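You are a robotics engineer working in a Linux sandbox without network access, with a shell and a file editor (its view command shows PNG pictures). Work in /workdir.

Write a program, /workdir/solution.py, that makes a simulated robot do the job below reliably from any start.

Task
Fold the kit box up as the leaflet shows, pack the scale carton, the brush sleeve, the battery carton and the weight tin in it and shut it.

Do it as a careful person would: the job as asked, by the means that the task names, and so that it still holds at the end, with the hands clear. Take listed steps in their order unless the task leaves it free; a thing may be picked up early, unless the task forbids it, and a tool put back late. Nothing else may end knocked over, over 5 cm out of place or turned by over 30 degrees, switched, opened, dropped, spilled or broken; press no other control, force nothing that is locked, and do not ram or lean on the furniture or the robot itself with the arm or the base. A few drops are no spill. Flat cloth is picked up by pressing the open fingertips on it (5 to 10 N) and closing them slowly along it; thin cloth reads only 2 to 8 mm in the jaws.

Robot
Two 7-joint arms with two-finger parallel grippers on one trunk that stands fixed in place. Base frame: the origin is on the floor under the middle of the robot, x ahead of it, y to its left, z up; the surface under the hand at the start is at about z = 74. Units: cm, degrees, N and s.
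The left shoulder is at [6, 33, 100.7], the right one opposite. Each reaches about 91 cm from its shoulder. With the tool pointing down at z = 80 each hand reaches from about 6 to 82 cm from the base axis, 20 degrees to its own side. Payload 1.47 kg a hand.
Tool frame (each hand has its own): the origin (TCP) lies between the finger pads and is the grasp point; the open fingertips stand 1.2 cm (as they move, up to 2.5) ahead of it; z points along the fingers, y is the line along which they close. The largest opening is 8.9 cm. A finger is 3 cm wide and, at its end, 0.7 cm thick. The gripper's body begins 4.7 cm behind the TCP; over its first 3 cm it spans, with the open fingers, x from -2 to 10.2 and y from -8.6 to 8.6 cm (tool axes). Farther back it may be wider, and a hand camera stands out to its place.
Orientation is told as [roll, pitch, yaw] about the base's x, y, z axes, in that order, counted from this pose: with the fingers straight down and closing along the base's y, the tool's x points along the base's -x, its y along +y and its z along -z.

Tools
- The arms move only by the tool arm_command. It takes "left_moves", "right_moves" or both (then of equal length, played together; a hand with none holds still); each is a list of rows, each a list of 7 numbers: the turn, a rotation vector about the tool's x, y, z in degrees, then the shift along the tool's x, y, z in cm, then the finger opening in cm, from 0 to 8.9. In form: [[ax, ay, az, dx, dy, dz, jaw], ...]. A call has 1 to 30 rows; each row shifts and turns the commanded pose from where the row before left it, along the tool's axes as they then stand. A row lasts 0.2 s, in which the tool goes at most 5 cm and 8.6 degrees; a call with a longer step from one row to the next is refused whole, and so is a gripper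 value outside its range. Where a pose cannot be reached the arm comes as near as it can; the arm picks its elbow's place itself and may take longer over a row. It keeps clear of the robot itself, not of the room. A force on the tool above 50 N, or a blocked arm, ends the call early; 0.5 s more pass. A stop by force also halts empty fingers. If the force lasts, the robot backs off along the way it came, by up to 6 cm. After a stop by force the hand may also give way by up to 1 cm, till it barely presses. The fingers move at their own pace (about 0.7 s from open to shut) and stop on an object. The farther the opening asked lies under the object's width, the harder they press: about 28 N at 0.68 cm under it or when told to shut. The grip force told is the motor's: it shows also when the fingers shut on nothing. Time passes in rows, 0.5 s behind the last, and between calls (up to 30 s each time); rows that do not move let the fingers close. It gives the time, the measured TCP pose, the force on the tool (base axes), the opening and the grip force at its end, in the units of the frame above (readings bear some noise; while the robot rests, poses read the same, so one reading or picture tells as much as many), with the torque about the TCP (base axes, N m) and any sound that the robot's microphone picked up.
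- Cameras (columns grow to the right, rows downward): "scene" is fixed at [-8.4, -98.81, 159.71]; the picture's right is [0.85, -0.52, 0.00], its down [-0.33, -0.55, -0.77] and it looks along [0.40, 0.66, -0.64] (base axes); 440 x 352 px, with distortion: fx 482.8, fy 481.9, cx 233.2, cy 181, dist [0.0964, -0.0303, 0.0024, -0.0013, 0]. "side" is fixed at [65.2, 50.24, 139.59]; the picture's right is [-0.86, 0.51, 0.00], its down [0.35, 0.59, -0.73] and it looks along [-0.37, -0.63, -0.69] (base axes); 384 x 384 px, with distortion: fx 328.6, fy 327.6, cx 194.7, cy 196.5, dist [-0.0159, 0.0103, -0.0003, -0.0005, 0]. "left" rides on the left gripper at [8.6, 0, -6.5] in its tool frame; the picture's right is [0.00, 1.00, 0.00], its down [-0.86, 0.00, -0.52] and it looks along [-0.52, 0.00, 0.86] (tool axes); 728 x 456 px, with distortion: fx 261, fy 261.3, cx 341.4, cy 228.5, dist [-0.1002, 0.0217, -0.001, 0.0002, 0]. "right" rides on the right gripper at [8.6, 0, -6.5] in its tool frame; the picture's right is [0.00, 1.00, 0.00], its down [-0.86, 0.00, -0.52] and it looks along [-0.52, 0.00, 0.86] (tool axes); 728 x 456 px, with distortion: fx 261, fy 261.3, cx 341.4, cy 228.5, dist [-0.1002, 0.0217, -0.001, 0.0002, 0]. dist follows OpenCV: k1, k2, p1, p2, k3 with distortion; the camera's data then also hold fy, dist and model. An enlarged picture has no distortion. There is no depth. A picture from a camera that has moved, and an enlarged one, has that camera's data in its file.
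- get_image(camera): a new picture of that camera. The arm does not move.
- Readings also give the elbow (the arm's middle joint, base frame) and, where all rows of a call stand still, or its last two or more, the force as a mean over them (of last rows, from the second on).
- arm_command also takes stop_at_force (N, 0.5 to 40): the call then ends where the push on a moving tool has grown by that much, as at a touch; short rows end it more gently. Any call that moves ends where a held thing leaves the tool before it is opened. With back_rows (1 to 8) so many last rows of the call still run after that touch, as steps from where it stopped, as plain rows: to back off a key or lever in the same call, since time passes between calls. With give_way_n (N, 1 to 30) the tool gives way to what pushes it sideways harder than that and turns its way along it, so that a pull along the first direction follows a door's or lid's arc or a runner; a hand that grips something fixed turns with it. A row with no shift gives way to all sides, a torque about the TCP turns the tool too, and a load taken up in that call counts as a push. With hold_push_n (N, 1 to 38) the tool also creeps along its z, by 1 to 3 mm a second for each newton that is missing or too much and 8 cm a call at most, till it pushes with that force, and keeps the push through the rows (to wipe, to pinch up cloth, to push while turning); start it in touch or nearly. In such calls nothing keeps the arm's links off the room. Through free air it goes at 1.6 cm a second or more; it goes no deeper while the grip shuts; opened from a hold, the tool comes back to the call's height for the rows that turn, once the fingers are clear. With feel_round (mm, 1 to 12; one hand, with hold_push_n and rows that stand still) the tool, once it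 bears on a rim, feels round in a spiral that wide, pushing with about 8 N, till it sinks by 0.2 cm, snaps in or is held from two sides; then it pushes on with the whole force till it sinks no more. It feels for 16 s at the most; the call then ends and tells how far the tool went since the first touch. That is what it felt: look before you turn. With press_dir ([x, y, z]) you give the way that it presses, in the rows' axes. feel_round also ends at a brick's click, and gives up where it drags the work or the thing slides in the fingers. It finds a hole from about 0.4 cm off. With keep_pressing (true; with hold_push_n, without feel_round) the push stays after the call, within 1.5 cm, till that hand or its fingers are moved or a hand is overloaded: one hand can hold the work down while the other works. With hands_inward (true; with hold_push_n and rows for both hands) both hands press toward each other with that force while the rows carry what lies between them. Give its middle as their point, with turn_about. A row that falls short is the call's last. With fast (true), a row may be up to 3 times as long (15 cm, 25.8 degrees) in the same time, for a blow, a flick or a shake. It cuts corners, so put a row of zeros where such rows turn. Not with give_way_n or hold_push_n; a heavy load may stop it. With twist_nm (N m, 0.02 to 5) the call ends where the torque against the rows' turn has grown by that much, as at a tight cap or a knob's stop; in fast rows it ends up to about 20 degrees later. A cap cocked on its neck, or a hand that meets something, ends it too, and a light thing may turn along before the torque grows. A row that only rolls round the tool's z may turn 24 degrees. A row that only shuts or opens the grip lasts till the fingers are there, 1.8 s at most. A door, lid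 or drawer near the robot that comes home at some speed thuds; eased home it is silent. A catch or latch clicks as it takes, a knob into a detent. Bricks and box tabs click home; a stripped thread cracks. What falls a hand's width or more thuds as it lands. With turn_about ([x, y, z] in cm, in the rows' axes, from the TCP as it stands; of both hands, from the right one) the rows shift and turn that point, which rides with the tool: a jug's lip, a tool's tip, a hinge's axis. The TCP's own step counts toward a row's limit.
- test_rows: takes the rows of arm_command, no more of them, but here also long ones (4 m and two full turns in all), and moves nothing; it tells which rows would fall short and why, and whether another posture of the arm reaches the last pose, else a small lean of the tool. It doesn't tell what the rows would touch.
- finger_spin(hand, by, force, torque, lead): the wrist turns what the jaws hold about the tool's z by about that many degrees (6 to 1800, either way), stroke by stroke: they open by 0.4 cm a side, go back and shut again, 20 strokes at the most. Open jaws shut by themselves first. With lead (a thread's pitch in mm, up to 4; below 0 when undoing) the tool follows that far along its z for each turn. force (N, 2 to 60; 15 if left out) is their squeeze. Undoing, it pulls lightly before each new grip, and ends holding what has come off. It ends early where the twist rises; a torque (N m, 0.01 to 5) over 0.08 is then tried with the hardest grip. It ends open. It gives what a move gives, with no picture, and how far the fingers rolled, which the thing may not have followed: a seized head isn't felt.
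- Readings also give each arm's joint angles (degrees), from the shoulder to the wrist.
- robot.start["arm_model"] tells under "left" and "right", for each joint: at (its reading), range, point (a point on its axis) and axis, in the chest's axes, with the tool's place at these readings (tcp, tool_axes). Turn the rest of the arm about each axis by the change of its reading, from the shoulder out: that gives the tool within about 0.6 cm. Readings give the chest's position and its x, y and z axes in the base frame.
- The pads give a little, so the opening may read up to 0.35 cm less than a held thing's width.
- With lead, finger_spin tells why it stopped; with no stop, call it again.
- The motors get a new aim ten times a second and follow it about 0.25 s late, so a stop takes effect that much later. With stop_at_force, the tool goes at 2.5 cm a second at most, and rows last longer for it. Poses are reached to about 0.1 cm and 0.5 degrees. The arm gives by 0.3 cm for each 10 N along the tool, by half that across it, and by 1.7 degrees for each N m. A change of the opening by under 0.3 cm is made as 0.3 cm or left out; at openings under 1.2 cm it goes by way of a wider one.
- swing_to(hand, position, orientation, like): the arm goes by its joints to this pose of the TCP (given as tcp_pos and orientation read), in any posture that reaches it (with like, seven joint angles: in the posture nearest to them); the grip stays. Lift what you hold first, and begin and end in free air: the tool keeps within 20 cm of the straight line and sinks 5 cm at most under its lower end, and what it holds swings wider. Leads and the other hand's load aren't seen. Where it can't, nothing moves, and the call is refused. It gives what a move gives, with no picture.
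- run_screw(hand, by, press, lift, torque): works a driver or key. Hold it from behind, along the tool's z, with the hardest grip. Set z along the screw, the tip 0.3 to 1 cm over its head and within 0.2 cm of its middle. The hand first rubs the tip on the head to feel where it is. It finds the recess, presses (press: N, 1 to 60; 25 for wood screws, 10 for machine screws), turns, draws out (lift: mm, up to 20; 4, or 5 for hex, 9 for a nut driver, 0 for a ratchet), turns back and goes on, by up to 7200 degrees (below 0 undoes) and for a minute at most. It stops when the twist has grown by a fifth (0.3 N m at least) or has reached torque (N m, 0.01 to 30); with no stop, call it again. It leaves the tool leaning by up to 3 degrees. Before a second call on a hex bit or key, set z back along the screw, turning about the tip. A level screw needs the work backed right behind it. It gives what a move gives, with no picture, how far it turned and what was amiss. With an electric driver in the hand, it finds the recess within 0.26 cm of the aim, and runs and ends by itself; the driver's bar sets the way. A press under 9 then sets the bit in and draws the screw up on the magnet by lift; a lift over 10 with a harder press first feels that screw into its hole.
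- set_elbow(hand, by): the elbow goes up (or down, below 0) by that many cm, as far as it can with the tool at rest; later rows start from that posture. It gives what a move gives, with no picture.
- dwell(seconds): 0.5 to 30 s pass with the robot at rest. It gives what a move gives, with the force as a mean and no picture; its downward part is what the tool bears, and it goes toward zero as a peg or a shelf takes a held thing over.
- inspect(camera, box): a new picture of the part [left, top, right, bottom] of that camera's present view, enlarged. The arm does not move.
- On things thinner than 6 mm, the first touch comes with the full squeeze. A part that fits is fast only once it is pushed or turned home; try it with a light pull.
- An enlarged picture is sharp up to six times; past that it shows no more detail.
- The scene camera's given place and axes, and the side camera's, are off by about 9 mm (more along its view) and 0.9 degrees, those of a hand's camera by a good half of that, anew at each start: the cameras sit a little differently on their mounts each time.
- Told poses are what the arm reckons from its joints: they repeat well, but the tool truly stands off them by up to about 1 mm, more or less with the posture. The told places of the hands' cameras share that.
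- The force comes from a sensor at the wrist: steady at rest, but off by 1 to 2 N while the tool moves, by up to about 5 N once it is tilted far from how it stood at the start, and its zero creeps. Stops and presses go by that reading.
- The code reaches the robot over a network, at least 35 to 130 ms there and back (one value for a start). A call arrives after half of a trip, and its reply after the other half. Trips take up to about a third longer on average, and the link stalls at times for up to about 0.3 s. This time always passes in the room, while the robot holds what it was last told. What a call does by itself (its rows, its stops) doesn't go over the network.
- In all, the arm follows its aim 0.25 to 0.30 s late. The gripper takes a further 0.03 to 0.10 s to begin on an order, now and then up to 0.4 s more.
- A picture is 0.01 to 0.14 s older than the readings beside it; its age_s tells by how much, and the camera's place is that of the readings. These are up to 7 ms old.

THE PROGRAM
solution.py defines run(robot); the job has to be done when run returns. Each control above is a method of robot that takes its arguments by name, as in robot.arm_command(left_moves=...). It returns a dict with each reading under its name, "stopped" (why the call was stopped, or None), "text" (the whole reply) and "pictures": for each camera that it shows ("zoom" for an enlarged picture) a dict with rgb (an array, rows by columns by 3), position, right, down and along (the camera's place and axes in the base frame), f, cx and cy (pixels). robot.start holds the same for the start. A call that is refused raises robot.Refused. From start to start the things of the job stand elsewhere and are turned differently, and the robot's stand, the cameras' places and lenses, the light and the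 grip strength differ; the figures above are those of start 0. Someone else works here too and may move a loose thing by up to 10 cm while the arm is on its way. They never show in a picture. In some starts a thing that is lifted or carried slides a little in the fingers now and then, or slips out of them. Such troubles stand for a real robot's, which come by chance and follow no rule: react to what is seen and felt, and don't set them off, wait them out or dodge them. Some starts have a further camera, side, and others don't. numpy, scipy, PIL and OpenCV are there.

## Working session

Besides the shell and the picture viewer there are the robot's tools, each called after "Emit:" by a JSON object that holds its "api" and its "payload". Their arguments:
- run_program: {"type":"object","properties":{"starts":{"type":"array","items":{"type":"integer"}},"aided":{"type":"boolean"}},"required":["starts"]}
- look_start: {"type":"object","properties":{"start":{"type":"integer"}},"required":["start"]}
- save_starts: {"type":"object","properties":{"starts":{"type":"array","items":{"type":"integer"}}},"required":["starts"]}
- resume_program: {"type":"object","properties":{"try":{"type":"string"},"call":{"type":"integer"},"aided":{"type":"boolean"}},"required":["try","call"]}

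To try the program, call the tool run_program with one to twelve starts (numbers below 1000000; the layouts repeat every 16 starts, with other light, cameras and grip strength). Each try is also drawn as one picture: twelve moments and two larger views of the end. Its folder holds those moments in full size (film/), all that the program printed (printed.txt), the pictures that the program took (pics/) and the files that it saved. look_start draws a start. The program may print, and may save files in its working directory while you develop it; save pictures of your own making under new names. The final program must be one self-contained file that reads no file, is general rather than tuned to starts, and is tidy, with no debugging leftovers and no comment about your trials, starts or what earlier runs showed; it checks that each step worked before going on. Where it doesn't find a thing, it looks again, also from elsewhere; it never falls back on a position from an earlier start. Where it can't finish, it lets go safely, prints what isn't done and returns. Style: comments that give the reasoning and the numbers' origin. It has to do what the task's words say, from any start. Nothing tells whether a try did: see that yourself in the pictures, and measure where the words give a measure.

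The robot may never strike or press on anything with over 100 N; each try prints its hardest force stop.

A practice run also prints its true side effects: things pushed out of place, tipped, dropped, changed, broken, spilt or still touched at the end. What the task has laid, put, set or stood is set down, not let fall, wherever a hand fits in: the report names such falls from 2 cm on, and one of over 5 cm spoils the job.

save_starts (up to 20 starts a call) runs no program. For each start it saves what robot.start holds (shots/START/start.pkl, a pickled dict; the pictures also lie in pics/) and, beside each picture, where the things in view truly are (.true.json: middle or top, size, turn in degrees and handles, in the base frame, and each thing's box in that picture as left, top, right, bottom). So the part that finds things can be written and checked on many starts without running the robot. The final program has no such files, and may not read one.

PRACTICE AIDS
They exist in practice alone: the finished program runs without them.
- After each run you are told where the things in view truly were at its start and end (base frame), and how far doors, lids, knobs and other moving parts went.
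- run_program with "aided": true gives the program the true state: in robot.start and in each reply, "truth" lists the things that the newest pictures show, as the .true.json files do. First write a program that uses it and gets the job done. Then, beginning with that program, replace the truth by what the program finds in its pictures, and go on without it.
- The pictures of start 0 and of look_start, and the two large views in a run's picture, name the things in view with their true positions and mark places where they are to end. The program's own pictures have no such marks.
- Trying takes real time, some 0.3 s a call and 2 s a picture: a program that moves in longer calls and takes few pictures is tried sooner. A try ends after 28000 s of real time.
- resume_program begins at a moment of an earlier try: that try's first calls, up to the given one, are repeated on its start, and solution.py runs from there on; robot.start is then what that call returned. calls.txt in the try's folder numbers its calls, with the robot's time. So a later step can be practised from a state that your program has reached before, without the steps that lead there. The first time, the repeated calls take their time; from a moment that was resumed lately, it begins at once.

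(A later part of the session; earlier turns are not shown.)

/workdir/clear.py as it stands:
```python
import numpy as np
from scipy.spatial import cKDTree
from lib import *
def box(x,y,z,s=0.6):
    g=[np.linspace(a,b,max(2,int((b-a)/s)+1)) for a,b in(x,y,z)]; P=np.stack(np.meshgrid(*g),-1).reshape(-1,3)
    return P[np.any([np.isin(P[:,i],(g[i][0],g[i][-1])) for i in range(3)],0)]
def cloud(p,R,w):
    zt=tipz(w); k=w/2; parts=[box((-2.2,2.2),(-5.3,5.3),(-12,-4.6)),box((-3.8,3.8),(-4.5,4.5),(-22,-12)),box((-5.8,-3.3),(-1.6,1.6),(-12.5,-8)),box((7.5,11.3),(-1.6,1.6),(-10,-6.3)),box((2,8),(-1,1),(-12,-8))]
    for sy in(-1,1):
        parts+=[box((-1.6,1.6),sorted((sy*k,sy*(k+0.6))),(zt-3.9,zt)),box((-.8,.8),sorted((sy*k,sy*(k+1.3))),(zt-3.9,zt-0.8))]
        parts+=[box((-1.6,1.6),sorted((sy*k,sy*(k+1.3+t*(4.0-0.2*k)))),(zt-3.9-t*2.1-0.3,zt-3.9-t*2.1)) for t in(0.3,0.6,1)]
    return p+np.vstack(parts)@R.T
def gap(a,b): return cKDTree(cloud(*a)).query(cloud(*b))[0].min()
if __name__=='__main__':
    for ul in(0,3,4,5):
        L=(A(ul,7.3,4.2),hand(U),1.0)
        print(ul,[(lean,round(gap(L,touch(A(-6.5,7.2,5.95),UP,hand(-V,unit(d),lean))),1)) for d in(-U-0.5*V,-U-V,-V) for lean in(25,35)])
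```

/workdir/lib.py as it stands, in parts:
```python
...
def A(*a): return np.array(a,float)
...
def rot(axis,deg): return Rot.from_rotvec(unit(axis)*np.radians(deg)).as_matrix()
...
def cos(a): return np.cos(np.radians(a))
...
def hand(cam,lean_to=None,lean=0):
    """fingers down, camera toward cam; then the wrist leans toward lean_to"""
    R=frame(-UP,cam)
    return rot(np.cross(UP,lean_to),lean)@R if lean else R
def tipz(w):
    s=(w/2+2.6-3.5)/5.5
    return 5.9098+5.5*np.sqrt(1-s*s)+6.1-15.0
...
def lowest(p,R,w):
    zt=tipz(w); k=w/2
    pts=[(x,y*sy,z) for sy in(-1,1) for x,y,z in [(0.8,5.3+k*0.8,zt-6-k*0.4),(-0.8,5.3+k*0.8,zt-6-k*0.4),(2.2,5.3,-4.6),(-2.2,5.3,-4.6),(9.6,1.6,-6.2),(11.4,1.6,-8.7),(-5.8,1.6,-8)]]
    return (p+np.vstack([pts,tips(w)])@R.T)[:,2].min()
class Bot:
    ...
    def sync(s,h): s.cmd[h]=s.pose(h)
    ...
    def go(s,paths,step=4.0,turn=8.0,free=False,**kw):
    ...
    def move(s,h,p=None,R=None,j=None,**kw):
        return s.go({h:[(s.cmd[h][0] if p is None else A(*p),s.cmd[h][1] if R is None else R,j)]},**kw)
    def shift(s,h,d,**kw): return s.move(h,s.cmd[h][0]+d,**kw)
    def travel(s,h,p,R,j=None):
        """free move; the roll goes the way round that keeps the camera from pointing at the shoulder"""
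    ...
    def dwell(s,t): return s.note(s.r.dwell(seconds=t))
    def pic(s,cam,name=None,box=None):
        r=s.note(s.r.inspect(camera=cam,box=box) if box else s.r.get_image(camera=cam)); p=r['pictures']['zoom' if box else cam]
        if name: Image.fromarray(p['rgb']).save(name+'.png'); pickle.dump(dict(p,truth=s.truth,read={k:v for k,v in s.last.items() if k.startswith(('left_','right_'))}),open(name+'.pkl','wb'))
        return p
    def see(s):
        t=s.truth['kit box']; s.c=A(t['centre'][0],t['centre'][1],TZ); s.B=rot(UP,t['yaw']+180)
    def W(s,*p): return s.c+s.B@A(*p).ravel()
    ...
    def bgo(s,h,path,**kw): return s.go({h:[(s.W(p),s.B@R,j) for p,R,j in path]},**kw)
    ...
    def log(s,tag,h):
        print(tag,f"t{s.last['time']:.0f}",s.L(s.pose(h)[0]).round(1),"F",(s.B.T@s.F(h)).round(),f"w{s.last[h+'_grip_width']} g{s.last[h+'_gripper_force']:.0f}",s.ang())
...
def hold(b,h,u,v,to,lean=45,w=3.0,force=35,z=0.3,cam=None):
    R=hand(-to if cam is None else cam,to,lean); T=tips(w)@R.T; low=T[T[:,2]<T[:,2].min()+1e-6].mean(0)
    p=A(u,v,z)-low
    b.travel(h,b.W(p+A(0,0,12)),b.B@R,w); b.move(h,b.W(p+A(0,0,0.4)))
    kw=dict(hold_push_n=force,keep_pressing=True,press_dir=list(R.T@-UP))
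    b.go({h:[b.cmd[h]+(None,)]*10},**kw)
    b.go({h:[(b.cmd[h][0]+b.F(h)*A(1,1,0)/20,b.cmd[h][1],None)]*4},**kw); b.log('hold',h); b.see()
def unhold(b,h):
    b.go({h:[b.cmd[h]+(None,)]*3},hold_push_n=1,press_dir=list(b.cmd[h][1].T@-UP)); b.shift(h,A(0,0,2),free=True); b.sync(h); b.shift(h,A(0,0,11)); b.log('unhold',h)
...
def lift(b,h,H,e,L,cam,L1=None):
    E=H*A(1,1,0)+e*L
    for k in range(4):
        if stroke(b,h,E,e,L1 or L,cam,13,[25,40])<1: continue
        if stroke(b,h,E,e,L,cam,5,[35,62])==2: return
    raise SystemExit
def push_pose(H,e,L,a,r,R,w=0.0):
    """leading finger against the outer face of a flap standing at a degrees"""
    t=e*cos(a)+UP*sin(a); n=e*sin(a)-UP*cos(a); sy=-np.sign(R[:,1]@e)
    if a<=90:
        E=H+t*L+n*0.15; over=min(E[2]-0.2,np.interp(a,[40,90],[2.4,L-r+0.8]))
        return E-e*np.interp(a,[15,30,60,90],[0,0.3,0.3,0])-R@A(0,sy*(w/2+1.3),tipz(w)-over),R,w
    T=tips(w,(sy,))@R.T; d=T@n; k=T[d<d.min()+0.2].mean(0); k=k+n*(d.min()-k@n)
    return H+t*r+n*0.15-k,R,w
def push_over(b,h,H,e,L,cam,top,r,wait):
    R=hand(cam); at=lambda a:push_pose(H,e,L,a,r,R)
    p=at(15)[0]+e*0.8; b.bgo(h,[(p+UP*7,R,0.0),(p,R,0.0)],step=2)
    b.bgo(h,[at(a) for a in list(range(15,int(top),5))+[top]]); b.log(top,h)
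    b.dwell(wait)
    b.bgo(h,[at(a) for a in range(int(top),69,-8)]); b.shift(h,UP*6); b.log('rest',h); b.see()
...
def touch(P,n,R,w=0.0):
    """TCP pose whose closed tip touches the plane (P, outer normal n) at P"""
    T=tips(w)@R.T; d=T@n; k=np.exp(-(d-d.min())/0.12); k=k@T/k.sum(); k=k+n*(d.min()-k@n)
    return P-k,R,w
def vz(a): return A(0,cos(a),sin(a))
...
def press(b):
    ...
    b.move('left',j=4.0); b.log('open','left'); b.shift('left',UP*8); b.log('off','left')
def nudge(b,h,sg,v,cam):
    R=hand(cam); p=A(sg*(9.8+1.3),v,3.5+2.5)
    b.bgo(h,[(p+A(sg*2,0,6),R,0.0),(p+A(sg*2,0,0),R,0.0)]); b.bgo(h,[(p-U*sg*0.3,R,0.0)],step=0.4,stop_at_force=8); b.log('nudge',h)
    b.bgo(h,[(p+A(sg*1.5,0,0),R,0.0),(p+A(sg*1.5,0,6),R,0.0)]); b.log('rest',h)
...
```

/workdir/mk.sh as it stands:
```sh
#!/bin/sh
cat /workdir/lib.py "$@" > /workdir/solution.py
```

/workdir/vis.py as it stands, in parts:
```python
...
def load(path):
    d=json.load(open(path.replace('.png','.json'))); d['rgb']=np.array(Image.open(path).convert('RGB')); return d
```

View /workdir/start0/pics/000_scene.png

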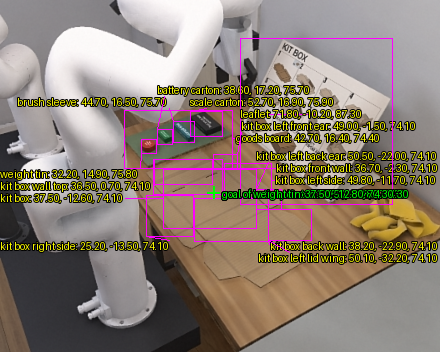

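```bash
cd /workdir && grep -n "def drag" -A16 runs/040_start7/solution.py; grep -n "def run" -A60 runs/041_start7/solution.py | tail -45; sed -n '128,135p' runs/041_start7/calls.txt | cut -c1-200
```

```text
197:def drag(b,c,yaw):
198-    """both hands press and slide the blank to centre c, yaw"""
199-    pts={'right':A(0,-17,0.3),'left':A(0,10,0.3)}; Rs={'left':hand(V),'right':hand(-V)}
200-    for h in pts: b.travel(h,b.W(pts[h]+UP*12),b.B@Rs[h],0.0)
201-    b.go({h:[(b.W(pts[h]+UP*(tipz(0)+0.4)),b.cmd[h][1],None)] for h in pts})
202-    b.go({h:[b.cmd[h]+(None,)]*6 for h in pts},hold_push_n=12); b.log('press','left'); b.log('press','right')
203-    c0=b.c; y0=np.degrees(np.arctan2(b.B[1,0],b.B[0,0])); c=A(c[0],c[1],TZ)
204-    n=int(max(np.linalg.norm(c-c0),abs(yaw-y0)*0.3)/0.5)+1
205-    b.go({h:[(c0+(c-c0)*t+rot(UP,(yaw-y0)*t+1e-9)@(b.cmd[h][0]-c0),rot(UP,(yaw-y0)*t+1e-9)@b.cmd[h][1],None) for t in np.arange(1,n+1)/n] for h in pts},hold_push_n=12)
206-    b.log('dragged','left'); b.log('dragged','right')
207-    b.go({h:[(b.cmd[h][0]+UP*k,b.cmd[h][1],None) for k in(1,10)] for h in pts})
208-    for h in pts: b.sync(h)
209-    b.see()
210-def run(robot):
211-    b=Bot(robot); h='right'
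212-    drag(b,(46,-19),-4)
213-    b.travel(h,b.W(-13,-12,20),b.B@hand(-V),0.0)
213:def run(robot):
214-    b=Bot(robot); h='right'; b.jaw={'left':0.0,'right':0.0}
215-    ear(b,h,1,-1,148,8)
216-    ear(b,h,-1,-1,148,8)
217-    unhold(b,'left'); b.travel('left',b.W(0,20,20),b.B@hand(V),0.0)
218-    b.move(h,b.W(0,-14,18)); hold(b,'right',0,-4.5,-V,30,0.0,cam=U)
219-    ear(b,'left',1,1,140,8)
220-    ear(b,'left',-1,1,140,8)
221-    lift(b,'left',A(0,7.65,0.15),V,11.22,U,5.9)
222-    prefold(b); pinch(b)
128 325.8 s arm_command
129 332.5 s arm_command
130 339.1 s arm_command
131 342.0 s arm_command
132 342.9 s arm_command
133 345.0 s arm_command
134 351.0 s arm_command
135 353.5 s arm_command
```

```bash
cd /workdir && sed -n '197,209p' runs/040_start7/solution.py >> lib.py && grep -n "^def pinch" -A22 runs/041_start7/solution.py
cat > /tmp/g.py <<'E'
import sys; sys.path.insert(0,'/workdir')
from clear import *
def pose(fw,wt,iw,u):
    th=fw+wt+iw; P=A(u,7.65,0.15)+5.33*vz(fw)+0.69*vz(fw+wt)+5.2*vz(th)
    return P,hand(U,V,90-th),0.3
for lean in (30,40):
  R=hand(U,-V,lean); Hd=(A(0,-4.5,0.3)-R[:,2]*2.5,R,0)
  for st in [(15,15,110),(10,15,125),(5,10,135),(40,10,80),(55,10,70)]:
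    print(lean,st,[round(gap(Hd,pose(*st,u)),1) for u in(0,2)],round(lowest(*pose(*st,0)),1))
E
python3 /tmp/g.py
```

```text
186:def pinch(b):
187-    h='left'
188-    def outer(P,th,w):
189-        R=hand(U,V,th); return P-R@A(0,np.sign(R[:,1]@V)*w/2,tipz(w)),R,float(w)
190-    wall=lambda a,s:A(0,7.65,0.15)+s*vz(a)+0.15*vz(a-90)
191-    P=wall(40,3.5); p,R,w=outer(P,45,8.9)
192-    b.bgo(h,[(p-R[:,2]*9+UP*3,R,8.9),(p-R[:,2]*5,R,8.9),(p,R,8.9)],step=2); b.log('in',h)
193-    b.bgo(h,[outer(wall(a,3.2),np.interp(a,[40,70],[45,38]),8.9) for a in range(45,91,5)]); b.log('up',h); b.pic('left','up')
194-    def at(T):
195-        P=inner_pt(T,np.interp(T,[90,180],[3.8,3.0])); th=np.interp(T,[50,90,130,170],[48,32,15,0]); w=(7.8-P[1])/cos(th)
196-        return outer(P+w*vz(-th),th,w)
197-    for rng in(range(45,91,5),range(95,121,5),range(125,151,5),range(155,166,5),(170,175),(180,180,180)): b.bgo(h,[at(T) for T in rng],step=1); b.log(rng[-1],h); rng[-1] in(90,120) and b.pic('left',f'p{rng[-1]}')
198-    b.move(h,j=0.3); b.log('shut',h); b.pic('right','shut')
199-    b.move(h,j=4.0); b.log('open',h); b.shift(h,UP*8); b.log('off',h)
200-def drag(b,c,yaw):
201-    """both hands press and slide the blank to centre c, yaw"""
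202-    pts={'right':A(0,-17,0.3),'left':A(0,10,0.3)}; Rs={'left':hand(V),'right':hand(-V)}
203-    for h in pts: b.travel(h,b.W(pts[h]+UP*12),b.B@Rs[h],0.0)
204-    b.go({h:[(b.W(pts[h]+UP*(tipz(0)+0.4)),b.cmd[h][1],None)] for h in pts})
205-    b.go({h:[b.cmd[h]+(None,)]*6 for h in pts},hold_push_n=12); b.log('press','left'); b.log('press','right')
206-    c0=b.c; y0=np.degrees(np.arctan2(b.B[1,0],b.B[0,0])); c=A(c[0],c[1],TZ)
207-    n=int(max(np.linalg.norm(c-c0),abs(yaw-y0)*0.3)/0.5)+1
208-    b.go({h:[(c0+(c-c0)*t+rot(UP,(yaw-y0)*t+1e-9)@(b.cmd[h][0]-c0),rot(UP,(yaw-y0)*t+1e-9)@b.cmd[h][1],None) for t in np.arange(1,n+1)/n] for h in pts},hold_push_n=12)
30 (15, 15, 110) [np.float64(0.0), np.float64(0.1)] 3.0
30 (10, 15, 125) [np.float64(0.0), np.float64(0.0)] 1.1
30 (5, 10, 135) [np.float64(0.0), np.float64(0.0)] 0.5
30 (40, 10, 80) [np.float64(2.7), np.float64(2.7)] 5.7
30 (55, 10, 70) [np.float64(0.2), np.float64(0.2)] 6.5
40 (15, 15, 110) [np.float64(0.6), np.float64(0.5)] 3.0
40 (10, 15, 125) [np.float64(0.1), np.float64(0.1)] 1.1
40 (5, 10, 135) [np.float64(0.1), np.float64(0.2)] 0.5
40 (40, 10, 80) [np.float64(4.6), np.float64(4.6)] 5.7
40 (55, 10, 70) [np.float64(2.9), np.float64(2.9)] 6.5
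```

```bash
cd /workdir && sed -i 's/for lean in (30,40)/for lean in (40,45)/; s/A(0,-4.5,0.3)/A(0,-5,0.3)/; s/for st in .*/for st in [(5,5,125),(8,8,120),(8,8,130),(45,5,70),(55,5,70)]:/' /tmp/g.py && python3 /tmp/g.py
python3 - <<'E'
import re
s=open('/workdir/lib.py').read()
a=s.index('def pinch(b'); e=s.index('def nudge')
new='''def chain(fw,wt,iw,r,u=0.0): return A(u,7.65,0.15)+5.33*vz(fw)+0.69*vz(fw+wt)+r*vz(fw+wt+iw)
def crease_inner(b,top=125):
    h='left'; at=lambda fw,wt,iw,w,r=5.2:(chain(fw,wt,iw,r),hand(U,V,90-fw-wt-iw),w)
    p,R,_=at(38,0,0,8,6.4); R=hand(U,V,45)
    b.bgo(h,[(p-R[:,2]*6+UP*2,R,8.0),(p,R,8.0)],step=2); b.log('round',h)
    b.bgo(h,[at(a,0,0,w,r) for a,w,r in zip(np.linspace(44,52,6),np.linspace(7,1.5,6),np.linspace(6.2,5.2,6))]); b.move(h,j=0.0); b.log('grip',h)
    for t0 in(0,.2,.4,.6,.8):
        r=b.bgo(h,[at(np.interp(t,[0,0.6],[52,8]),5*t,top*t,0.0) for t in t0+np.arange(1,6)/25],stop_at_force=20); b.log(f'{t0} {r["stopped"]}',h)
    b.dwell(8); b.pic('right','iw')
    b.bgo(h,[at(np.interp(t,[0.3,1],[8,55]),5,np.interp(t,[0,0.6],[top,70]),0.0) for t in np.arange(1,16)/15]); b.log('raised',h); b.dwell(3)
    b.bgo(h,[at(a,5,70,0.0) for a in(50,45,40,35)]); b.log('back',h)
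    b.move(h,j=4.0); b.shift(h,-b.cmd[h][1][:,2]*6); b.log('rest',h); b.see()
def pinch(b,u=1.0,tilt=12):
    h='left'
    def outer(P,th,w):
        R=hand(U,V,th); R=R@rot(A(0,1,0),tilt*np.sign(-R[:,1]@V)) if tilt else R
        return P+U*u-R@A(0,np.sign(R[:,1]@V)*w/2,tipz(w)),R,float(w)
    wall=lambda a,s:A(0,7.65,0.15)+s*vz(a)+0.15*vz(a-90)
    P=wall(22,4.2); p,R,w=outer(P,48,8.9); print(R[:,2])
    b.bgo(h,[(p-R[:,2]*6+UP*6,R,8.9),(p-R[:,2]*4,R,8.9),(p,R,8.9)],step=2); b.log('in',h)
    b.bgo(h,[outer(wall(a,np.interp(a,[22,60],[4.2,3.2])),np.interp(a,[40,90],[48,42]),8.9) for a in range(30,89,4)]); b.log('up',h); b.pic('left','up')
    def at(T):
        wt=np.interp(T,[120,180],[20,55]); P=chain(89,wt,T-wt,np.interp(T,[90,180],[3.9,3.2]))+0.15*vz(T); th=np.interp(T,[50,90,130,170],[48,34,16,0]); w=(7.8-P[1])/cos(th)
        return outer(P+w*vz(-th),th,w)
    for rng in(range(45,91,5),range(95,121,5),range(125,151,5),range(155,166,5),(170,175),(180,180,180)):
        r=b.bgo(h,[at(T) for T in rng],step=1,stop_at_force=20); b.log(rng[-1],h)
        if r['stopped']: print(r['stopped']); b.pic('right','jam'); raise SystemExit
def press(b):
    h='right'; unhold(b,h)
    R=hand(-V,-U,32); p,_,_=touch(A(-5.5,7.2,5.95),UP,R)
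    b.travel(h,b.W(-9,-6,18),b.B@R,0.0); b.bgo(h,[(p+UP*4+A(-1,-4,0),R,0.0),(p+UP*2,R,0.0),(p+UP*0.3,R,0.0)],step=2)
    for f in(10,20,25,30,38):
        r=b.go({h:[b.cmd[h]+(None,)]*5},hold_push_n=f,press_dir=list(R.T@-UP)); b.log(f,h)
        if r.get('heard'): break
    b.log('   left','left')
    b.shift(h,UP*2,free=True); b.sync(h); b.shift(h,A(-4,0,4)); b.log('up',h)
    b.move('left',j=4.0); b.log('open','left'); b.shift('left',UP*8); b.log('off','left')
'''
open('/workdir/lib.py','w').write(s[:a]+new+s[e:])
E
cat > /tmp/g2.py <<'E'
import sys; sys.path.insert(0,'/workdir')
from clear import *
for tilt in (0,12):
    R=hand(U); R=R@rot(A(0,1,0),tilt*np.sign(-R[:,1]@V)+1e-9); print(R[:,2])
    L=(A(1,7.3,2.4)-R[:,2]*2.5,R,1.0)
    print([round(gap(L,touch(A(-5.5,7.2,5.95),UP,hand(-V,-U,l))),1) for l in(25,32,40)])
E
python3 /tmp/g2.py
```

```text
40 (5, 5, 125) [np.float64(2.5), np.float64(2.5)] 2.1
40 (8, 8, 120) [np.float64(2.2), np.float64(2.2)] 2.4
40 (8, 8, 130) [np.float64(0.3), np.float64(0.2)] 1.5
40 (45, 5, 70) [np.float64(7.2), np.float64(7.2)] 6.4
40 (55, 5, 70) [np.float64(4.8), np.float64(4.8)] 6.7
45 (5, 5, 125) [np.float64(3.4), np.float64(3.4)] 2.1
45 (8, 8, 120) [np.float64(3.2), np.float64(3.2)] 2.4
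45 (8, 8, 130) [np.float64(0.3), np.float64(0.2)] 1.5
45 (45, 5, 70) [np.float64(7.8), np.float64(7.8)] 6.4
45 (55, 5, 70) [np.float64(5.3), np.float64(5.3)] 6.7
[ 0.  0. -1.]
[np.float64(0.1), np.float64(0.1), np.float64(0.2)]
[ 0.21  0.   -0.98]
[np.float64(0.0), np.float64(0.1), np.float64(0.1)]
```

```bash
cd /workdir && sed -i 's/tilt\*np.sign(-R\[:,1\]@V)/tilt*np.sign(R[:,1]@V)/' lib.py && cat > /tmp/g2.py <<'E'
import sys; sys.path.insert(0,'/workdir')
from clear import *
for ul,tilt in ((1,12),(1,20),(3,12),(3,20),(4,12)):
    R=hand(U); R=R@rot(A(0,1,0),tilt*np.sign(R[:,1]@V)+1e-9)
    L=(A(ul,7.3,2.4)-R[:,2]*2.5,R,1.0)
    print(ul,tilt,R[:,2],[round(gap(L,touch(A(-5.5,7.2,5.95),UP,hand(-V,-U,l))),1) for l in(25,32,40,48)])
E
python3 /tmp/g2.py
```

```text
1 12 [-0.21  0.   -0.98] [np.float64(0.3), np.float64(1.2), np.float64(2.3), np.float64(3.3)]
1 20 [-0.34  0.   -0.94] [np.float64(2.0), np.float64(2.8), np.float64(3.9), np.float64(4.9)]
3 12 [-0.21  0.   -0.98] [np.float64(2.3), np.float64(3.2), np.float64(4.3), np.float64(5.3)]
3 20 [-0.34  0.   -0.94] [np.float64(3.9), np.float64(4.8), np.float64(5.9), np.float64(6.9)]
4 12 [-0.21  0.   -0.98] [np.float64(3.3), np.float64(4.2), np.float64(5.3), np.float64(6.3)]
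```

```bash
cd /workdir && sed -i 's/def pinch(b,u=1.0,tilt=12)/def pinch(b,u=3.0,tilt=12)/; s/hand(-V,-U,32)/hand(-V,-U,35)/; s/; print(R\[:,2\])//' lib.py && cat > exp/e13.py <<'E'
def run(robot):
    b=Bot(robot); b.jaw={'left':4.0,'right':0.0}
    unhold(b,'right'); hold(b,'right',0,-5,-V,42,0.0,cam=U)
    crease_inner(b,122); pinch(b); press(b)
E
./mk.sh exp/e13.py
```

```text
(no output)
```

Emit:
{"api": "resume_program", "payload": {"try": "041_start7", "call": 132, "aided": true}}

```text
start 7: the program ran to its end; ended at 432 s after 45 calls; force stops 0; side effects: none; picture: runs/049_start7/film.png
truly, at the start (base frame, cm): kit box middle [46.5, -15.5, 74.1], turned -179.0 degrees; scale carton middle [54.6, 13.2, 75.9], turned -90.0 degrees; kit box inside top [46.5, -15.7, 74.3], turned -179.0 degrees; brush sleeve middle [46.6, 13.2, 75.7], turned -90.0 degrees; battery carton middle [40.6, 14.1, 75.7], turned -90.0 degrees; weight tin middle [34.1, 12.1, 75.8], turned -90.0 degrees; kit box right side middle [34.2, -15.7, 74.1], turned to 0.0 degrees (shut 90.0, open 0.0); kit box back wall middle [46.7, -25.9, 74.1], turned to -0.0 degrees (shut 90.0, open 0.0); kit box front wall middle [46.4, -5.2, 74.1], turned to -0.0 degrees (shut 90.0, open 0.0); kit box right back ear middle [34.4, -26.0, 74.1], turned to 0.0 degrees (shut 90.0, open 0.0); kit box right front ear middle [34.1, -5.5, 74.1], turned to -0.0 degrees (shut 90.0, open 0.0); kit box wall top middle [46.3, -2.2, 74.1], turned to -0.0 degrees (shut 90.0, open 0.0); kit box left side middle [58.9, -15.4, 74.1], turned to 0.0 degrees (shut 90.0, open 0.0); kit box inner wall middle [46.3, 0.7, 74.1], turned to -0.0 degrees (shut 90.0, open 0.0); kit box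 left back ear middle [59.0, -25.6, 74.1], turned to 0.0 degrees (shut 90.0, open 0.0); kit box lid middle [46.8, -35.7, 74.1], turned to 0.0 degrees (shut 90.0, open 0.0)
truly, at the end (base frame, cm): kit box middle [46.1, -18.5, 74.2], turned 178.0 degrees; scale carton middle [54.6, 13.2, 75.9], turned -90.0 degrees; kit box inside top [46.1, -18.7, 74.3], turned 178.0 degrees; weight tin middle [34.1, 12.1, 75.8], turned -90.0 degrees; kit box wall top middle [46.4, -11.1, 79.5], turned to 78.8 degrees (shut 90.0, open 0.0); kit box inner wall middle [46.4, -11.5, 77.0], turned to 100.3 degrees (shut 90.0, open 0.0); kit box left front ear middle [53.2, -11.4, 76.9], turned to 89.6 degrees (shut 90.0, open 0.0); kit box front wall middle [46.4, -10.8, 76.8], turned to 89.6 degrees (shut 90.0, open 0.0); kit box right front ear middle [39.7, -10.9, 76.9], turned to 89.6 degrees (shut 90.0, open 0.0); kit box right side middle [36.4, -18.1, 76.8], turned to 88.7 degrees (shut 90.0, open 0.0); kit box left side middle [55.8, -18.9, 76.8], turned to 88.7 degrees (shut 90.0, open 0.0); kit box right back ear middle [39.1, -25.8, 76.9], turned to 85.5 degrees (shut 90.0, open 0.0); kit box left back ear middle [52.6, -26.3, 76.9], turned to 86.1 degrees (shut 90.0, open 0.0); kit box back wall middle [45.7, -28.8, 74.2], turned to -0.1 degrees (shut 90.0, open 0.0); leaflet middle [75.8, -17.7, 87.3], turned -93.0 degrees; goods board middle [44.6, 13.2, 74.4], turned -90.0 degrees
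truly, parts that move: kit box right side turns from 90 (shut) to 0 (open) degrees: 0 at the start, 0 to 88.7 on the way, 88.7 at the end; kit box back wall turns from 90 (shut) to 0 (open) degrees: -0 at the start, -1.4 to 0.5 on the way, -0.1 at the end; kit box front wall turns from 90 (shut) to 0 (open) degrees: -0 at the start, -0 to 90.5 on the way, 89.6 at the end; kit box right back ear turns from 90 (shut) to 0 (open) degrees: 0 at the start, 0 to 85.6 on the way, 85.5 at the end; kit box right front ear turns from 90 (shut) to 0 (open) degrees: -0 at the start, -0 to 90 on the way, 89.6 at the end; kit box wall top turns from 90 (shut) to 0 (open) degrees: -0 at the start, -0 to 80.2 on the way, 78.8 at the end; kit box left side turns from 90 (shut) to 0 (open) degrees: 0 at the start, 0 to 88.7 on the way, 88.7 at the end; kit box inner wall turns from 90 (shut) to 0 (open) degrees: -0 at the start, -2.2 to 123.6 on the way, 100.3 at the end
unhold t346 [-0.5 -5.7 15.4] F [-0. -2.  0.] w0.0 g20 fw=22 iw=2 lbe=86 lfe=82 ls=81 rbe=86 rfe=82 rs=83 wt=7 box=(45.9, -18.5, 178, 0)
hold t354 [-0.1 -6.3  2.4] F [-2. -0. 35.] w0.0 g20 box=(46.0, -18.5, 178, 0)
round t357 [-0.  17.4  7.8] F [ 0.  1. -0.] w8.0 g0 
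grip t360 [-0.  14.6  9. ] F [0. 4. 0.] w0.33 g22 fw=50 iw=-2 wt=5 box=(46.0, -18.6, 178, 0)
0 None t361 [ 0.  14.8  8.5] F [-0.  1.  1.] w0.33 g22 fw=36 iw=10 wt=16
0.2 None t363 [-0.  14.6  7.7] F [-1.  1.  3.] w0.33 g22 fw=22 iw=26 wt=23
0.4 None t365 [ 0.  14.1  6.4] F [-2.  1.  4.] w0.33 g22 fw=7 iw=52
0.6 None t366 [ 0.  11.7  6.2] F [-1. -2.  3.] w0.33 g22 iw=79 wt=22
0.8 None t368 [-0.   9.8  5. ] F [ 4. -6.  1.] w0.33 g22 fw=8 iw=107 wt=18
raised t381 [-0.1  8.1  9.1] F [ 2. -1. -1.] w0.29 g22 fw=49 iw=67 wt=11 box=(46.0, -18.5, 178, 0)
back t386 [-0.1 10.9  8.4] F [-0. -2. -1.] w0.29 g21 fw=32 iw=66 wt=10 box=(46.0, -18.6, 178, 0)
rest t389 [-0.1  9.  14. ] F [-1. -0. -1.] w4.0 g0 fw=24 iw=63
in t392 [3.2 9.6 5.6] F [ 0.  1. -1.] w8.88 g0 fw=26
up t396 [3.3 5.9 7.3] F [0. 6. 0.] w8.88 g1 fw=80 lfe=87 ls=80 rfe=88 rs=82
90 t400 [3.4 7.1 6.8] F [-0.  1.  1.] w5.01 g1 fw=85 iw=81 lfe=88 rfe=89 rs=81 wt=13 box=(46.1, -18.8, 177, 0)
120 t402 [3.4 6.8 6.6] F [-1.  1.  8.] w4.04 g7 fw=87 iw=99 lfe=89 ls=81 wt=11
150 t405 [3.5 6.6 6.2] F [ 0. -3. 10.] w2.89 g13 fw=89 iw=112 lfe=90 ls=84 rfe=90 rs=84 wt=20
165 t407 [3.5 6.6 6.1] F [ 2. -5.  8.] w2.41 g20 fw=90 iw=117 ls=85 rs=85 wt=27
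175 t408 [3.5 6.7 6. ] F [ 2. -6. 10.] w2.08 g23 iw=119 ls=86 rs=86 wt=31
180 t410 [3.5 7.  5.7] F [ 2. -5.  6.] w1.4 g13 iw=124 ls=87 rs=87 wt=43
unhold t414 [-0.2 -6.2 15.3] F [-1. -2.  1.] w0.0 g20 iw=121 ls=88 rs=88 wt=55 box=(46.1, -18.7, 177, 0)
10 t423 [-6.4  7.3  8. ] F [-4. -3. 11.] w0.0 g20 bw=-1 iw=120 wt=58
20 t425 [-6.4  7.4  8. ] F [-6. -3. 19.] w0.0 g20 iw=116 wt=64 box=(46.1, -18.7, 177, 2)
SOUND heard click, click
25 t427 [-6.4  7.4  7.8] F [-6. -4. 24.] w0.0 g20 iw=100 ls=89 rs=89 wt=80 box=(46.2, -18.6, 177, 2)
   left t427 [3.5 7.4 5.2] F [ 3. -1.  0.] w1.0 g4 
up t429 [-10.5   7.1  13. ] F [-1. -0.  1.] w0.0 g20 bw=0 box=(46.1, -18.5, 178, 0)
open t431 [3.3 7.6 5. ] F [-0. -0. -1.] w4.04 g0 wt=79
off t432 [ 3.4  7.8 13. ] F [-0.  0. -1.] w4.04 g0
```

```bash
cd /workdir
tail -8 runs/049_start7/calls.txt; python3 - <<'E'
import json,glob
t=json.load(open(sorted(glob.glob('/workdir/shots/7/pics/*scene.true.json'))[0]))
t=t if isinstance(t,list) else t.get('things',t)
for x in t: print({k:v for k,v in x.items() if k not in('box',)})
E
```

```text
170 421.7 s arm_command
171 423.4 s arm_command
172 425.1 s arm_command
173 426.8 s arm_command
174 427.7 s arm_command
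175 428.7 s arm_command
176 430.8 s arm_command
177 431.9 s arm_command
{'name': 'kit box', 'centre': [46.5, -15.5, 74.1], 'size': [19.3, 15.3, 0.3], 'yaw': -179.0, 'tilt': 0, 'foot_top_z': [74.0, 74.3]}
{'name': 'scale carton', 'centre': [54.6, 13.2, 75.9], 'size': [10.0, 5.6, 2.1], 'yaw': -90.0, 'tilt': 0, 'foot_top_z': [74.9, 77.0]}
{'name': 'kit box inside', 'top': [46.5, -15.7, 74.3], 'size': [16.6, 11.6], 'yaw': -179.0}
{'name': 'brush sleeve', 'centre': [46.6, 13.2, 75.7], 'size': [9.6, 2.2, 1.7], 'yaw': -90.0, 'tilt': 0, 'foot_top_z': [74.9, 76.6]}
{'name': 'battery carton', 'centre': [40.6, 14.1, 75.7], 'size': [4.8, 2.4, 1.7], 'yaw': -90.0, 'tilt': 0, 'foot_top_z': [74.9, 76.6]}
{'name': 'weight tin', 'centre': [34.1, 12.1, 75.8], 'size': [4.2, 4.2, 1.9], 'yaw': -90.0, 'tilt': 0, 'foot_top_z': [74.9, 76.8]}
{'name': 'kit box right side', 'centre': [34.2, -15.7, 74.1], 'moves': 'turns', 'axis': [-0.01, 1.0, 0.0], 'pivot': [36.9, -15.7, 74.1], 'now': 0.0, 'shut_open': [90.0, 0.0]}
{'name': 'kit box back wall', 'centre': [46.7, -25.9, 74.1], 'moves': 'turns', 'axis': [-1.0, -0.01, 0.0], 'pivot': [46.7, -23.2, 74.1], 'now': -0.0, 'shut_open': [90.0, 0.0]}
{'name': 'kit box front wall', 'centre': [46.4, -5.2, 74.1], 'moves': 'turns', 'axis': [1.0, 0.01, 0.0], 'pivot': [46.4, -7.9, 74.1], 'now': -0.0, 'shut_open': [90.0, 0.0]}
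{'name': 'kit box right back ear', 'centre': [34.4, -26.0, 74.1], 'handles': [[34.9, -28.2, 74.1]], 'moves': 'turns', 'axis': [-1.0, -0.01, 0.0], 'pivot': [34.3, -23.0, 74.1], 'now': 0.0, 'shut_open': [90.0, 0.0]}
{'name': 'kit box right front ear', 'centre': [34.1, -5.5, 74.1], 'handles': [[34.5, -3.2, 74.1]], 'moves': 'turns', 'axis': [1.0, 0.01, 0.0], 'pivot': [34.1, -8.4, 74.1], 'now': -0.0, 'shut_open': [90.0, 0.0]}
{'name': 'kit box wall top', 'centre': [46.3, -2.2, 74.1], 'moves': 'turns', 'axis': [1.0, 0.01, 0.0], 'pivot': [46.3, -2.6, 74.1], 'now': -0.0, 'shut_open': [90.0, 0.0]}
{'name': 'kit box left side', 'centre': [58.9, -15.4, 74.1], 'moves': 'turns', 'axis': [0.01, -1.0, 0.0], 'pivot': [56.2, -15.4, 74.1], 'now': 0.0, 'shut_open': [90.0, 0.0]}
{'name': 'kit box inner wall', 'centre': [46.3, 0.7, 74.1], 'handles': [[46.3, 2.5, 74.1]], 'moves': 'turns', 'axis': [1.0, 0.01, 0.0], 'pivot': [46.3, -1.9, 74.1], 'now': -0.0, 'shut_open': [90.0, 0.0]}
{'name': 'kit box left back ear', 'centre': [59.0, -25.6, 74.1], 'handles': [[58.0, -27.9, 74.1]], 'moves': 'turns', 'axis': [-1.0, -0.01, 0.0], 'pivot': [59.0, -22.7, 74.1], 'now': 0.0, 'shut_open': [90.0, 0.0]}
{'name': 'kit box lid', 'centre': [46.8, -35.7, 74.1], 'moves': 'turns', 'axis': [-1.0, -0.01, 0.0], 'pivot': [46.7, -28.5, 74.1], 'now': 0.0, 'shut_open': [90.0, 0.0]}
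```

View /workdir/runs/049_start7/film.png

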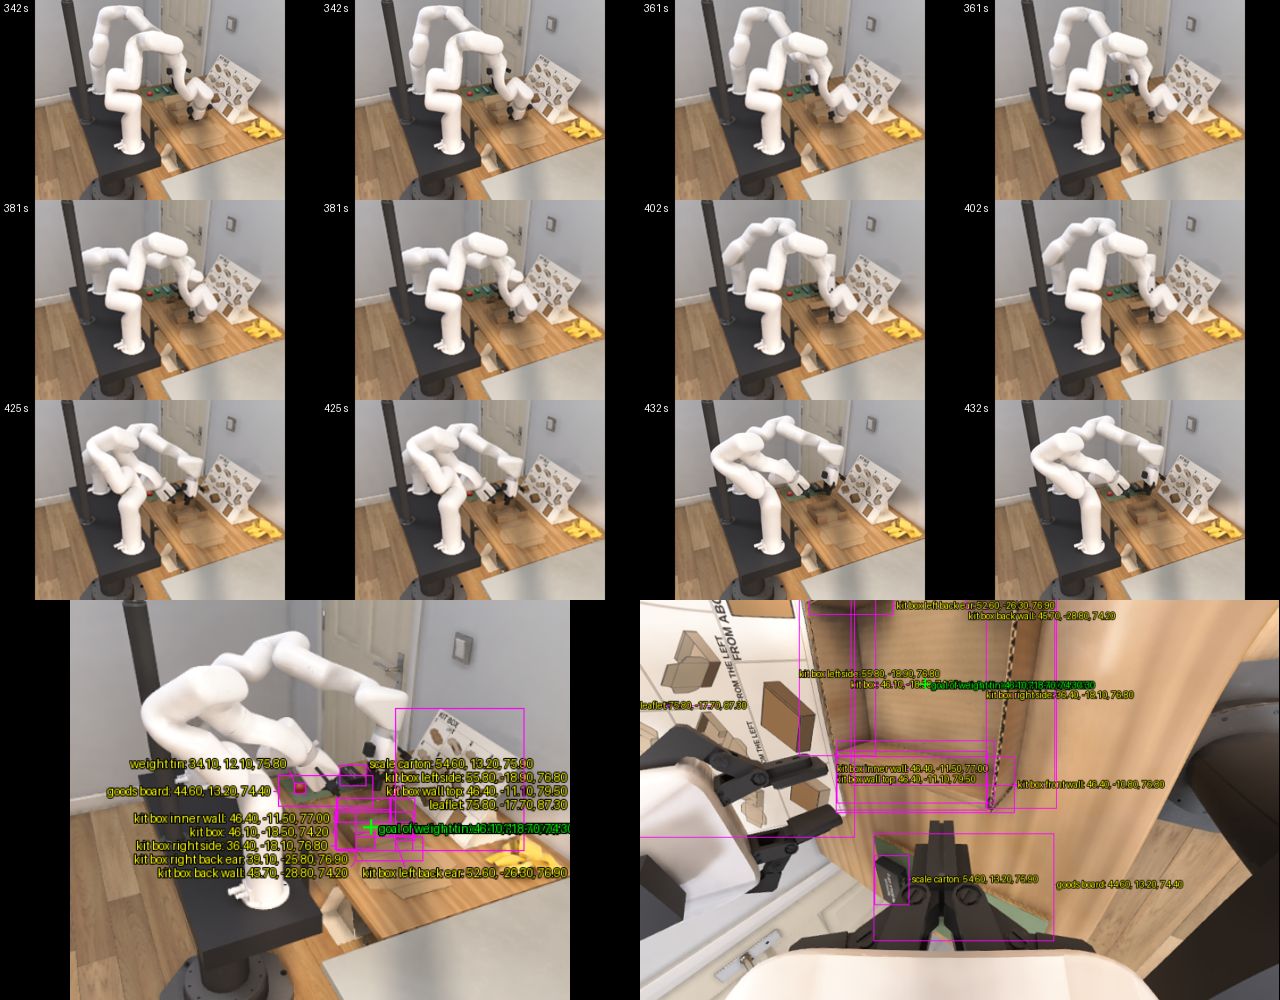

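```bash
cd /workdir && python3 - <<'E'
s=open('/workdir/lib.py').read()
s=s.replace('''def push_over(b,h,H,e,L,cam,top,r,wait):
    R=hand(cam); at=lambda a:push_pose(H,e,L,a,r,R)
''','''def push_over(b,h,H,e,L,cam,top,r,wait,trail=0):
    R=hand(cam); at=lambda a:push_pose(H,e,L,a,r,hand(cam,e,np.interp(a,[90,150],[0,trail])))
''')
s=s.replace('''    b.bgo(h,[at(a) for a in list(range(15,int(top),5))+[top]]); b.log(top,h)
''','''    q=b.bgo(h,[at(a) for a in range(15,91,5)]); q=b.bgo(h,[at(a) for a in list(range(95,int(top),5))+[top]],stop_at_force=25); b.log(f'{top} {q["stopped"]}',h)
''')
s+='''def wing(b,sg,wait=12):
    h='right'; H=A(sg*9.15,-22.5,0.15); e=U*sg
    lift(b,h,H,e,4.35,-V); push_over(b,h,H,e,4.35,-V,150,3.5,wait)
def flap(b):
    h='right'; H=A(-2,-27.2,0.15)
    lift(b,h,H,-V,4.5,U); push_over(b,h,H,-V,4.5,U,172,3.6,12,30)
'''
open('/workdir/lib.py','w').write(s)
E
cat > /tmp/g3.py <<'E'
import sys; sys.path.insert(0,'/workdir')
from clear import *
for v in(-16,-17,-18):
  for lean in (30,40):
    R=hand(U,V,lean); Hd=(A(0,v,0.3)-R[:,2]*2.5,R,0)
    print(v,lean,[round(gap(Hd,push_pose(A(sg*9.15,-22.5,.15),U*sg,4.35,150,3.5,hand(-V))),1) for sg in(-1,1)],round(gap(Hd,push_pose(A(-2,-27.2,.15),-V,4.5,172,3.6,hand(U,-V,30))),1),round(lowest(*Hd),1))
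E
python3 /tmp/g3.py
cat > exp/e13.py <<'E'
def run(robot):
    b=Bot(robot); b.jaw={'left':1.0,'right':0.0}; h='right'
    R=b.cmd[h][1]
    b.go({h:[b.cmd[h]+(None,)]*6},hold_push_n=38,press_dir=list(R.T@-UP)); b.log(38,h)
    b.shift(h,UP*2,free=True); b.sync(h); b.shift(h,A(-4,0,4)); b.log('up',h)
    b.travel(h,A(36,-32,94),hand(-V),0.0)
    b.move('left',j=0.5); b.log('grip','left'); b.shift('left',A(-1,11,0),step=1.5); b.log('dragged','left')
    b.move('left',j=3.0); b.shift('left',UP*8); b.log('off','left'); b.see()
    hold(b,'left',0,-17,V,35,0.0,cam=U)
    wing(b,-1); b.shift(h,UP*6); b.move(h,b.W(-8,-28,18)); b.move(h,b.W(13,-28,18)); wing(b,1)
    b.shift(h,UP*5); b.move(h,b.W(8,-32,18)); flap(b)
E
./mk.sh exp/e13.py
```

```text
-16 30 [np.float64(2.9), np.float64(2.9)] 4.5 0.1
-16 40 [np.float64(4.2), np.float64(4.2)] 5.9 -0.0
-17 30 [np.float64(1.9), np.float64(1.9)] 3.5 0.1
-17 40 [np.float64(3.2), np.float64(3.2)] 4.9 -0.0
-18 30 [np.float64(1.1), np.float64(1.1)] 2.5 0.1
-18 40 [np.float64(2.3), np.float64(2.3)] 3.9 -0.0
```

Emit:
{"api": "resume_program", "payload": {"try": "049_start7", "call": 173, "aided": true}}

```text
start 7: the program ran to its end; ended at 642 s after 91 calls; force stops 0; side effects: kit lid is still touched; picture: runs/050_start7/film.png
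truly, at the start (base frame, cm): kit box middle [46.5, -15.5, 74.1], turned -179.0 degrees; scale carton middle [54.6, 13.2, 75.9], turned -90.0 degrees; kit box inside top [46.5, -15.7, 74.3], turned -179.0 degrees; brush sleeve middle [46.6, 13.2, 75.7], turned -90.0 degrees; battery carton middle [40.6, 14.1, 75.7], turned -90.0 degrees; weight tin middle [34.1, 12.1, 75.8], turned -90.0 degrees; kit box right side middle [34.2, -15.7, 74.1], turned to 0.0 degrees (shut 90.0, open 0.0); kit box back wall middle [46.7, -25.9, 74.1], turned to -0.0 degrees (shut 90.0, open 0.0); kit box front wall middle [46.4, -5.2, 74.1], turned to -0.0 degrees (shut 90.0, open 0.0); kit box right back ear middle [34.4, -26.0, 74.1], turned to 0.0 degrees (shut 90.0, open 0.0); kit box right front ear middle [34.1, -5.5, 74.1], turned to -0.0 degrees (shut 90.0, open 0.0); kit box wall top middle [46.3, -2.2, 74.1], turned to -0.0 degrees (shut 90.0, open 0.0); kit box left side middle [58.9, -15.4, 74.1], turned to 0.0 degrees (shut 90.0, open 0.0); kit box inner wall middle [46.3, 0.7, 74.1], turned to -0.0 degrees (shut 90.0, open 0.0); kit box left back ear middle [59.0, -25.6, 74.1], turned to 0.0 degrees (shut 90.0, open 0.0); kit box lid middle [46.8, -35.7, 74.1], turned to 0.0 degrees (shut 90.0, open 0.0)
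truly, at the end (base frame, cm): kit box middle [45.4, -8.0, 74.2], turned 178.0 degrees; scale carton middle [54.6, 13.2, 75.9], turned -90.0 degrees; kit box inside top [45.4, -8.2, 74.3], turned 178.0 degrees; brush sleeve middle [46.6, 13.2, 75.7], turned -90.0 degrees; battery carton middle [40.6, 14.1, 75.7], turned -90.0 degrees; weight tin middle [34.1, 12.1, 75.8], turned -90.0 degrees; kit box lid middle [44.7, -28.1, 74.1], turned to 0.1 degrees (shut 90.0, open 0.0); kit box back wall middle [45.0, -18.3, 74.1], turned to -0.0 degrees (shut 90.0, open 0.0); kit box lid flap middle [44.4, -34.7, 76.3], turned to 103.5 degrees (shut 90.0, open 0.0); kit box right lid wing middle [35.4, -28.1, 76.2], turned to 88.2 degrees (shut 90.0, open 0.0); kit box left lid wing middle [54.0, -28.8, 76.2], turned to 85.8 degrees (shut 90.0, open 0.0); kit box left back ear middle [51.9, -15.8, 76.9], turned to 86.1 degrees (shut 90.0, open 0.0); kit box right back ear middle [38.4, -15.3, 76.9], turned to 85.5 degrees (shut 90.0, open 0.0); kit box left side middle [55.1, -8.4, 76.8], turned to 88.9 degrees (shut 90.0, open 0.0); kit box right side middle [35.7, -7.6, 76.8], turned to 88.9 degrees (shut 90.0, open 0.0); kit box inner wall middle [45.7, -1.0, 76.9], turned to 94.8 degrees (shut 90.0, open 0.0)
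truly, parts that move: kit box right side turns from 90 (shut) to 0 (open) degrees: 0 at the start, 0 to 89 on the way, 88.9 at the end; kit box back wall turns from 90 (shut) to 0 (open) degrees: -0 at the start, -1.4 to 0.5 on the way, -0 at the end; kit box front wall turns from 90 (shut) to 0 (open) degrees: -0 at the start, -0 to 90.5 on the way, 89.5 at the end; kit box right back ear turns from 90 (shut) to 0 (open) degrees: 0 at the start, 0 to 85.6 on the way, 85.5 at the end; kit box right front ear turns from 90 (shut) to 0 (open) degrees: -0 at the start, -0 to 90 on the way, 89.6 at the end; kit box wall top turns from 90 (shut) to 0 (open) degrees: -0 at the start, -0 to 86 on the way, 84.5 at the end; kit box left side turns from 90 (shut) to 0 (open) degrees: 0 at the start, 0 to 89 on the way, 88.9 at the end; kit box inner wall turns from 90 (shut) to 0 (open) degrees: -0 at the start, -2.2 to 123.6 on the way, 94.8 at the end
38 t429 [-6.7  7.4  7.7] F [-10.  -5.  36.] w0.0 g20 bw=-1 fw=90 iw=95 lbe=86 lfe=90 ls=89 rbe=86 rfe=90 rs=89 wt=86 box=(46.2, -18.6, 177, 3)
up t431 [-10.8   6.9  12.6] F [-1. -1.  1.] w0.0 g20 bw=0 iw=94 box=(46.2, -18.5, 178, 0)
grip t435 [3.1 7.5 5.1] F [-0. -0. -1.] w0.96 g11 iw=95
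dragged t438 [ 1.4 18.4  5.1] F [-0. -0. -1.] w0.96 g11 box=(45.1, -7.6, 178, 0)
off t440 [ 1.4 18.5 13.1] F [-1.  0. -1.] w3.0 g0 wt=84
hold t450 [  0.2 -16.6   2.3] F [ 1. -0. 34.] w0.0 g20 box=(45.4, -8.0, 178, 0)
stroke 13 25 14.6 None t463 [-11.3 -22.6   4.2] F [-12.   1.   1.] w4.24 g6 rlw=22
stroke 13 40 14.6 None t466 [-10.6 -22.6   5.3] F [-11.  -1.   4.] w4.2 g5 rlw=38
stroke 5 35 5.0 None t480 [-10.7 -22.5   4.8] F [-4. -0. -2.] w4.08 g1 rlw=42
stroke 5 62 5.0 None t483 [ -9.5 -22.5   6.2] F [-4. -2. -1.] w4.08 g2 rlw=61
150 None t495 [ -6.9 -22.5   4.4] F [-4. -1.  2.] w0.0 g19 rlw=148
rest t511 [-11.9 -22.5  10.7] F [-0. -0.  0.] w0.0 g19 rlw=88
stroke 13 25 11.7 None t529 [ 11.3 -22.6   4.2] F [12. -1.  0.] w4.24 g6 llw=21
stroke 13 40 11.7 None t531 [ 10.7 -22.6   5.3] F [10. -1.  4.] w4.2 g6 llw=38
stroke 5 35 2.6 None t545 [ 10.8 -22.5   4.7] F [ 4. -0. -2.] w4.08 g2 llw=39
stroke 5 62 2.6 None t548 [  9.4 -22.5   5.9] F [ 3. -0. -2.] w4.04 g1 llw=64
150 None t560 [  7.  -22.5   4.7] F [ 3. -0.  1.] w0.0 g21 llw=143
rest t577 [ 11.8 -22.5  10.7] F [-1. -0. -0.] w0.0 g20 llw=86
stroke 13 25 14.5 None t593 [ -1.9 -29.4   4.3] F [  0. -11.   0.] w4.24 g6 lf=22
stroke 13 40 14.5 None t595 [ -1.9 -28.8   5.4] F [ -1. -10.   3.] w4.2 g5 lf=38
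stroke 5 35 3.6 None t609 [ -2.  -28.9   4.8] F [ 1. -4. -2.] w4.08 g2 lf=40
stroke 5 62 3.6 None t612 [ -2.  -27.4   6.2] F [-1. -3. -2.] w4.08 g2 lf=64
172 None t625 [ -1.9 -24.9   3. ] F [-0. -3.  3.] w0.0 g19 lf=172
rest t642 [ -2.  -29.6  11. ] F [-1. -0. -0.] w0.0 g19 lf=104
```

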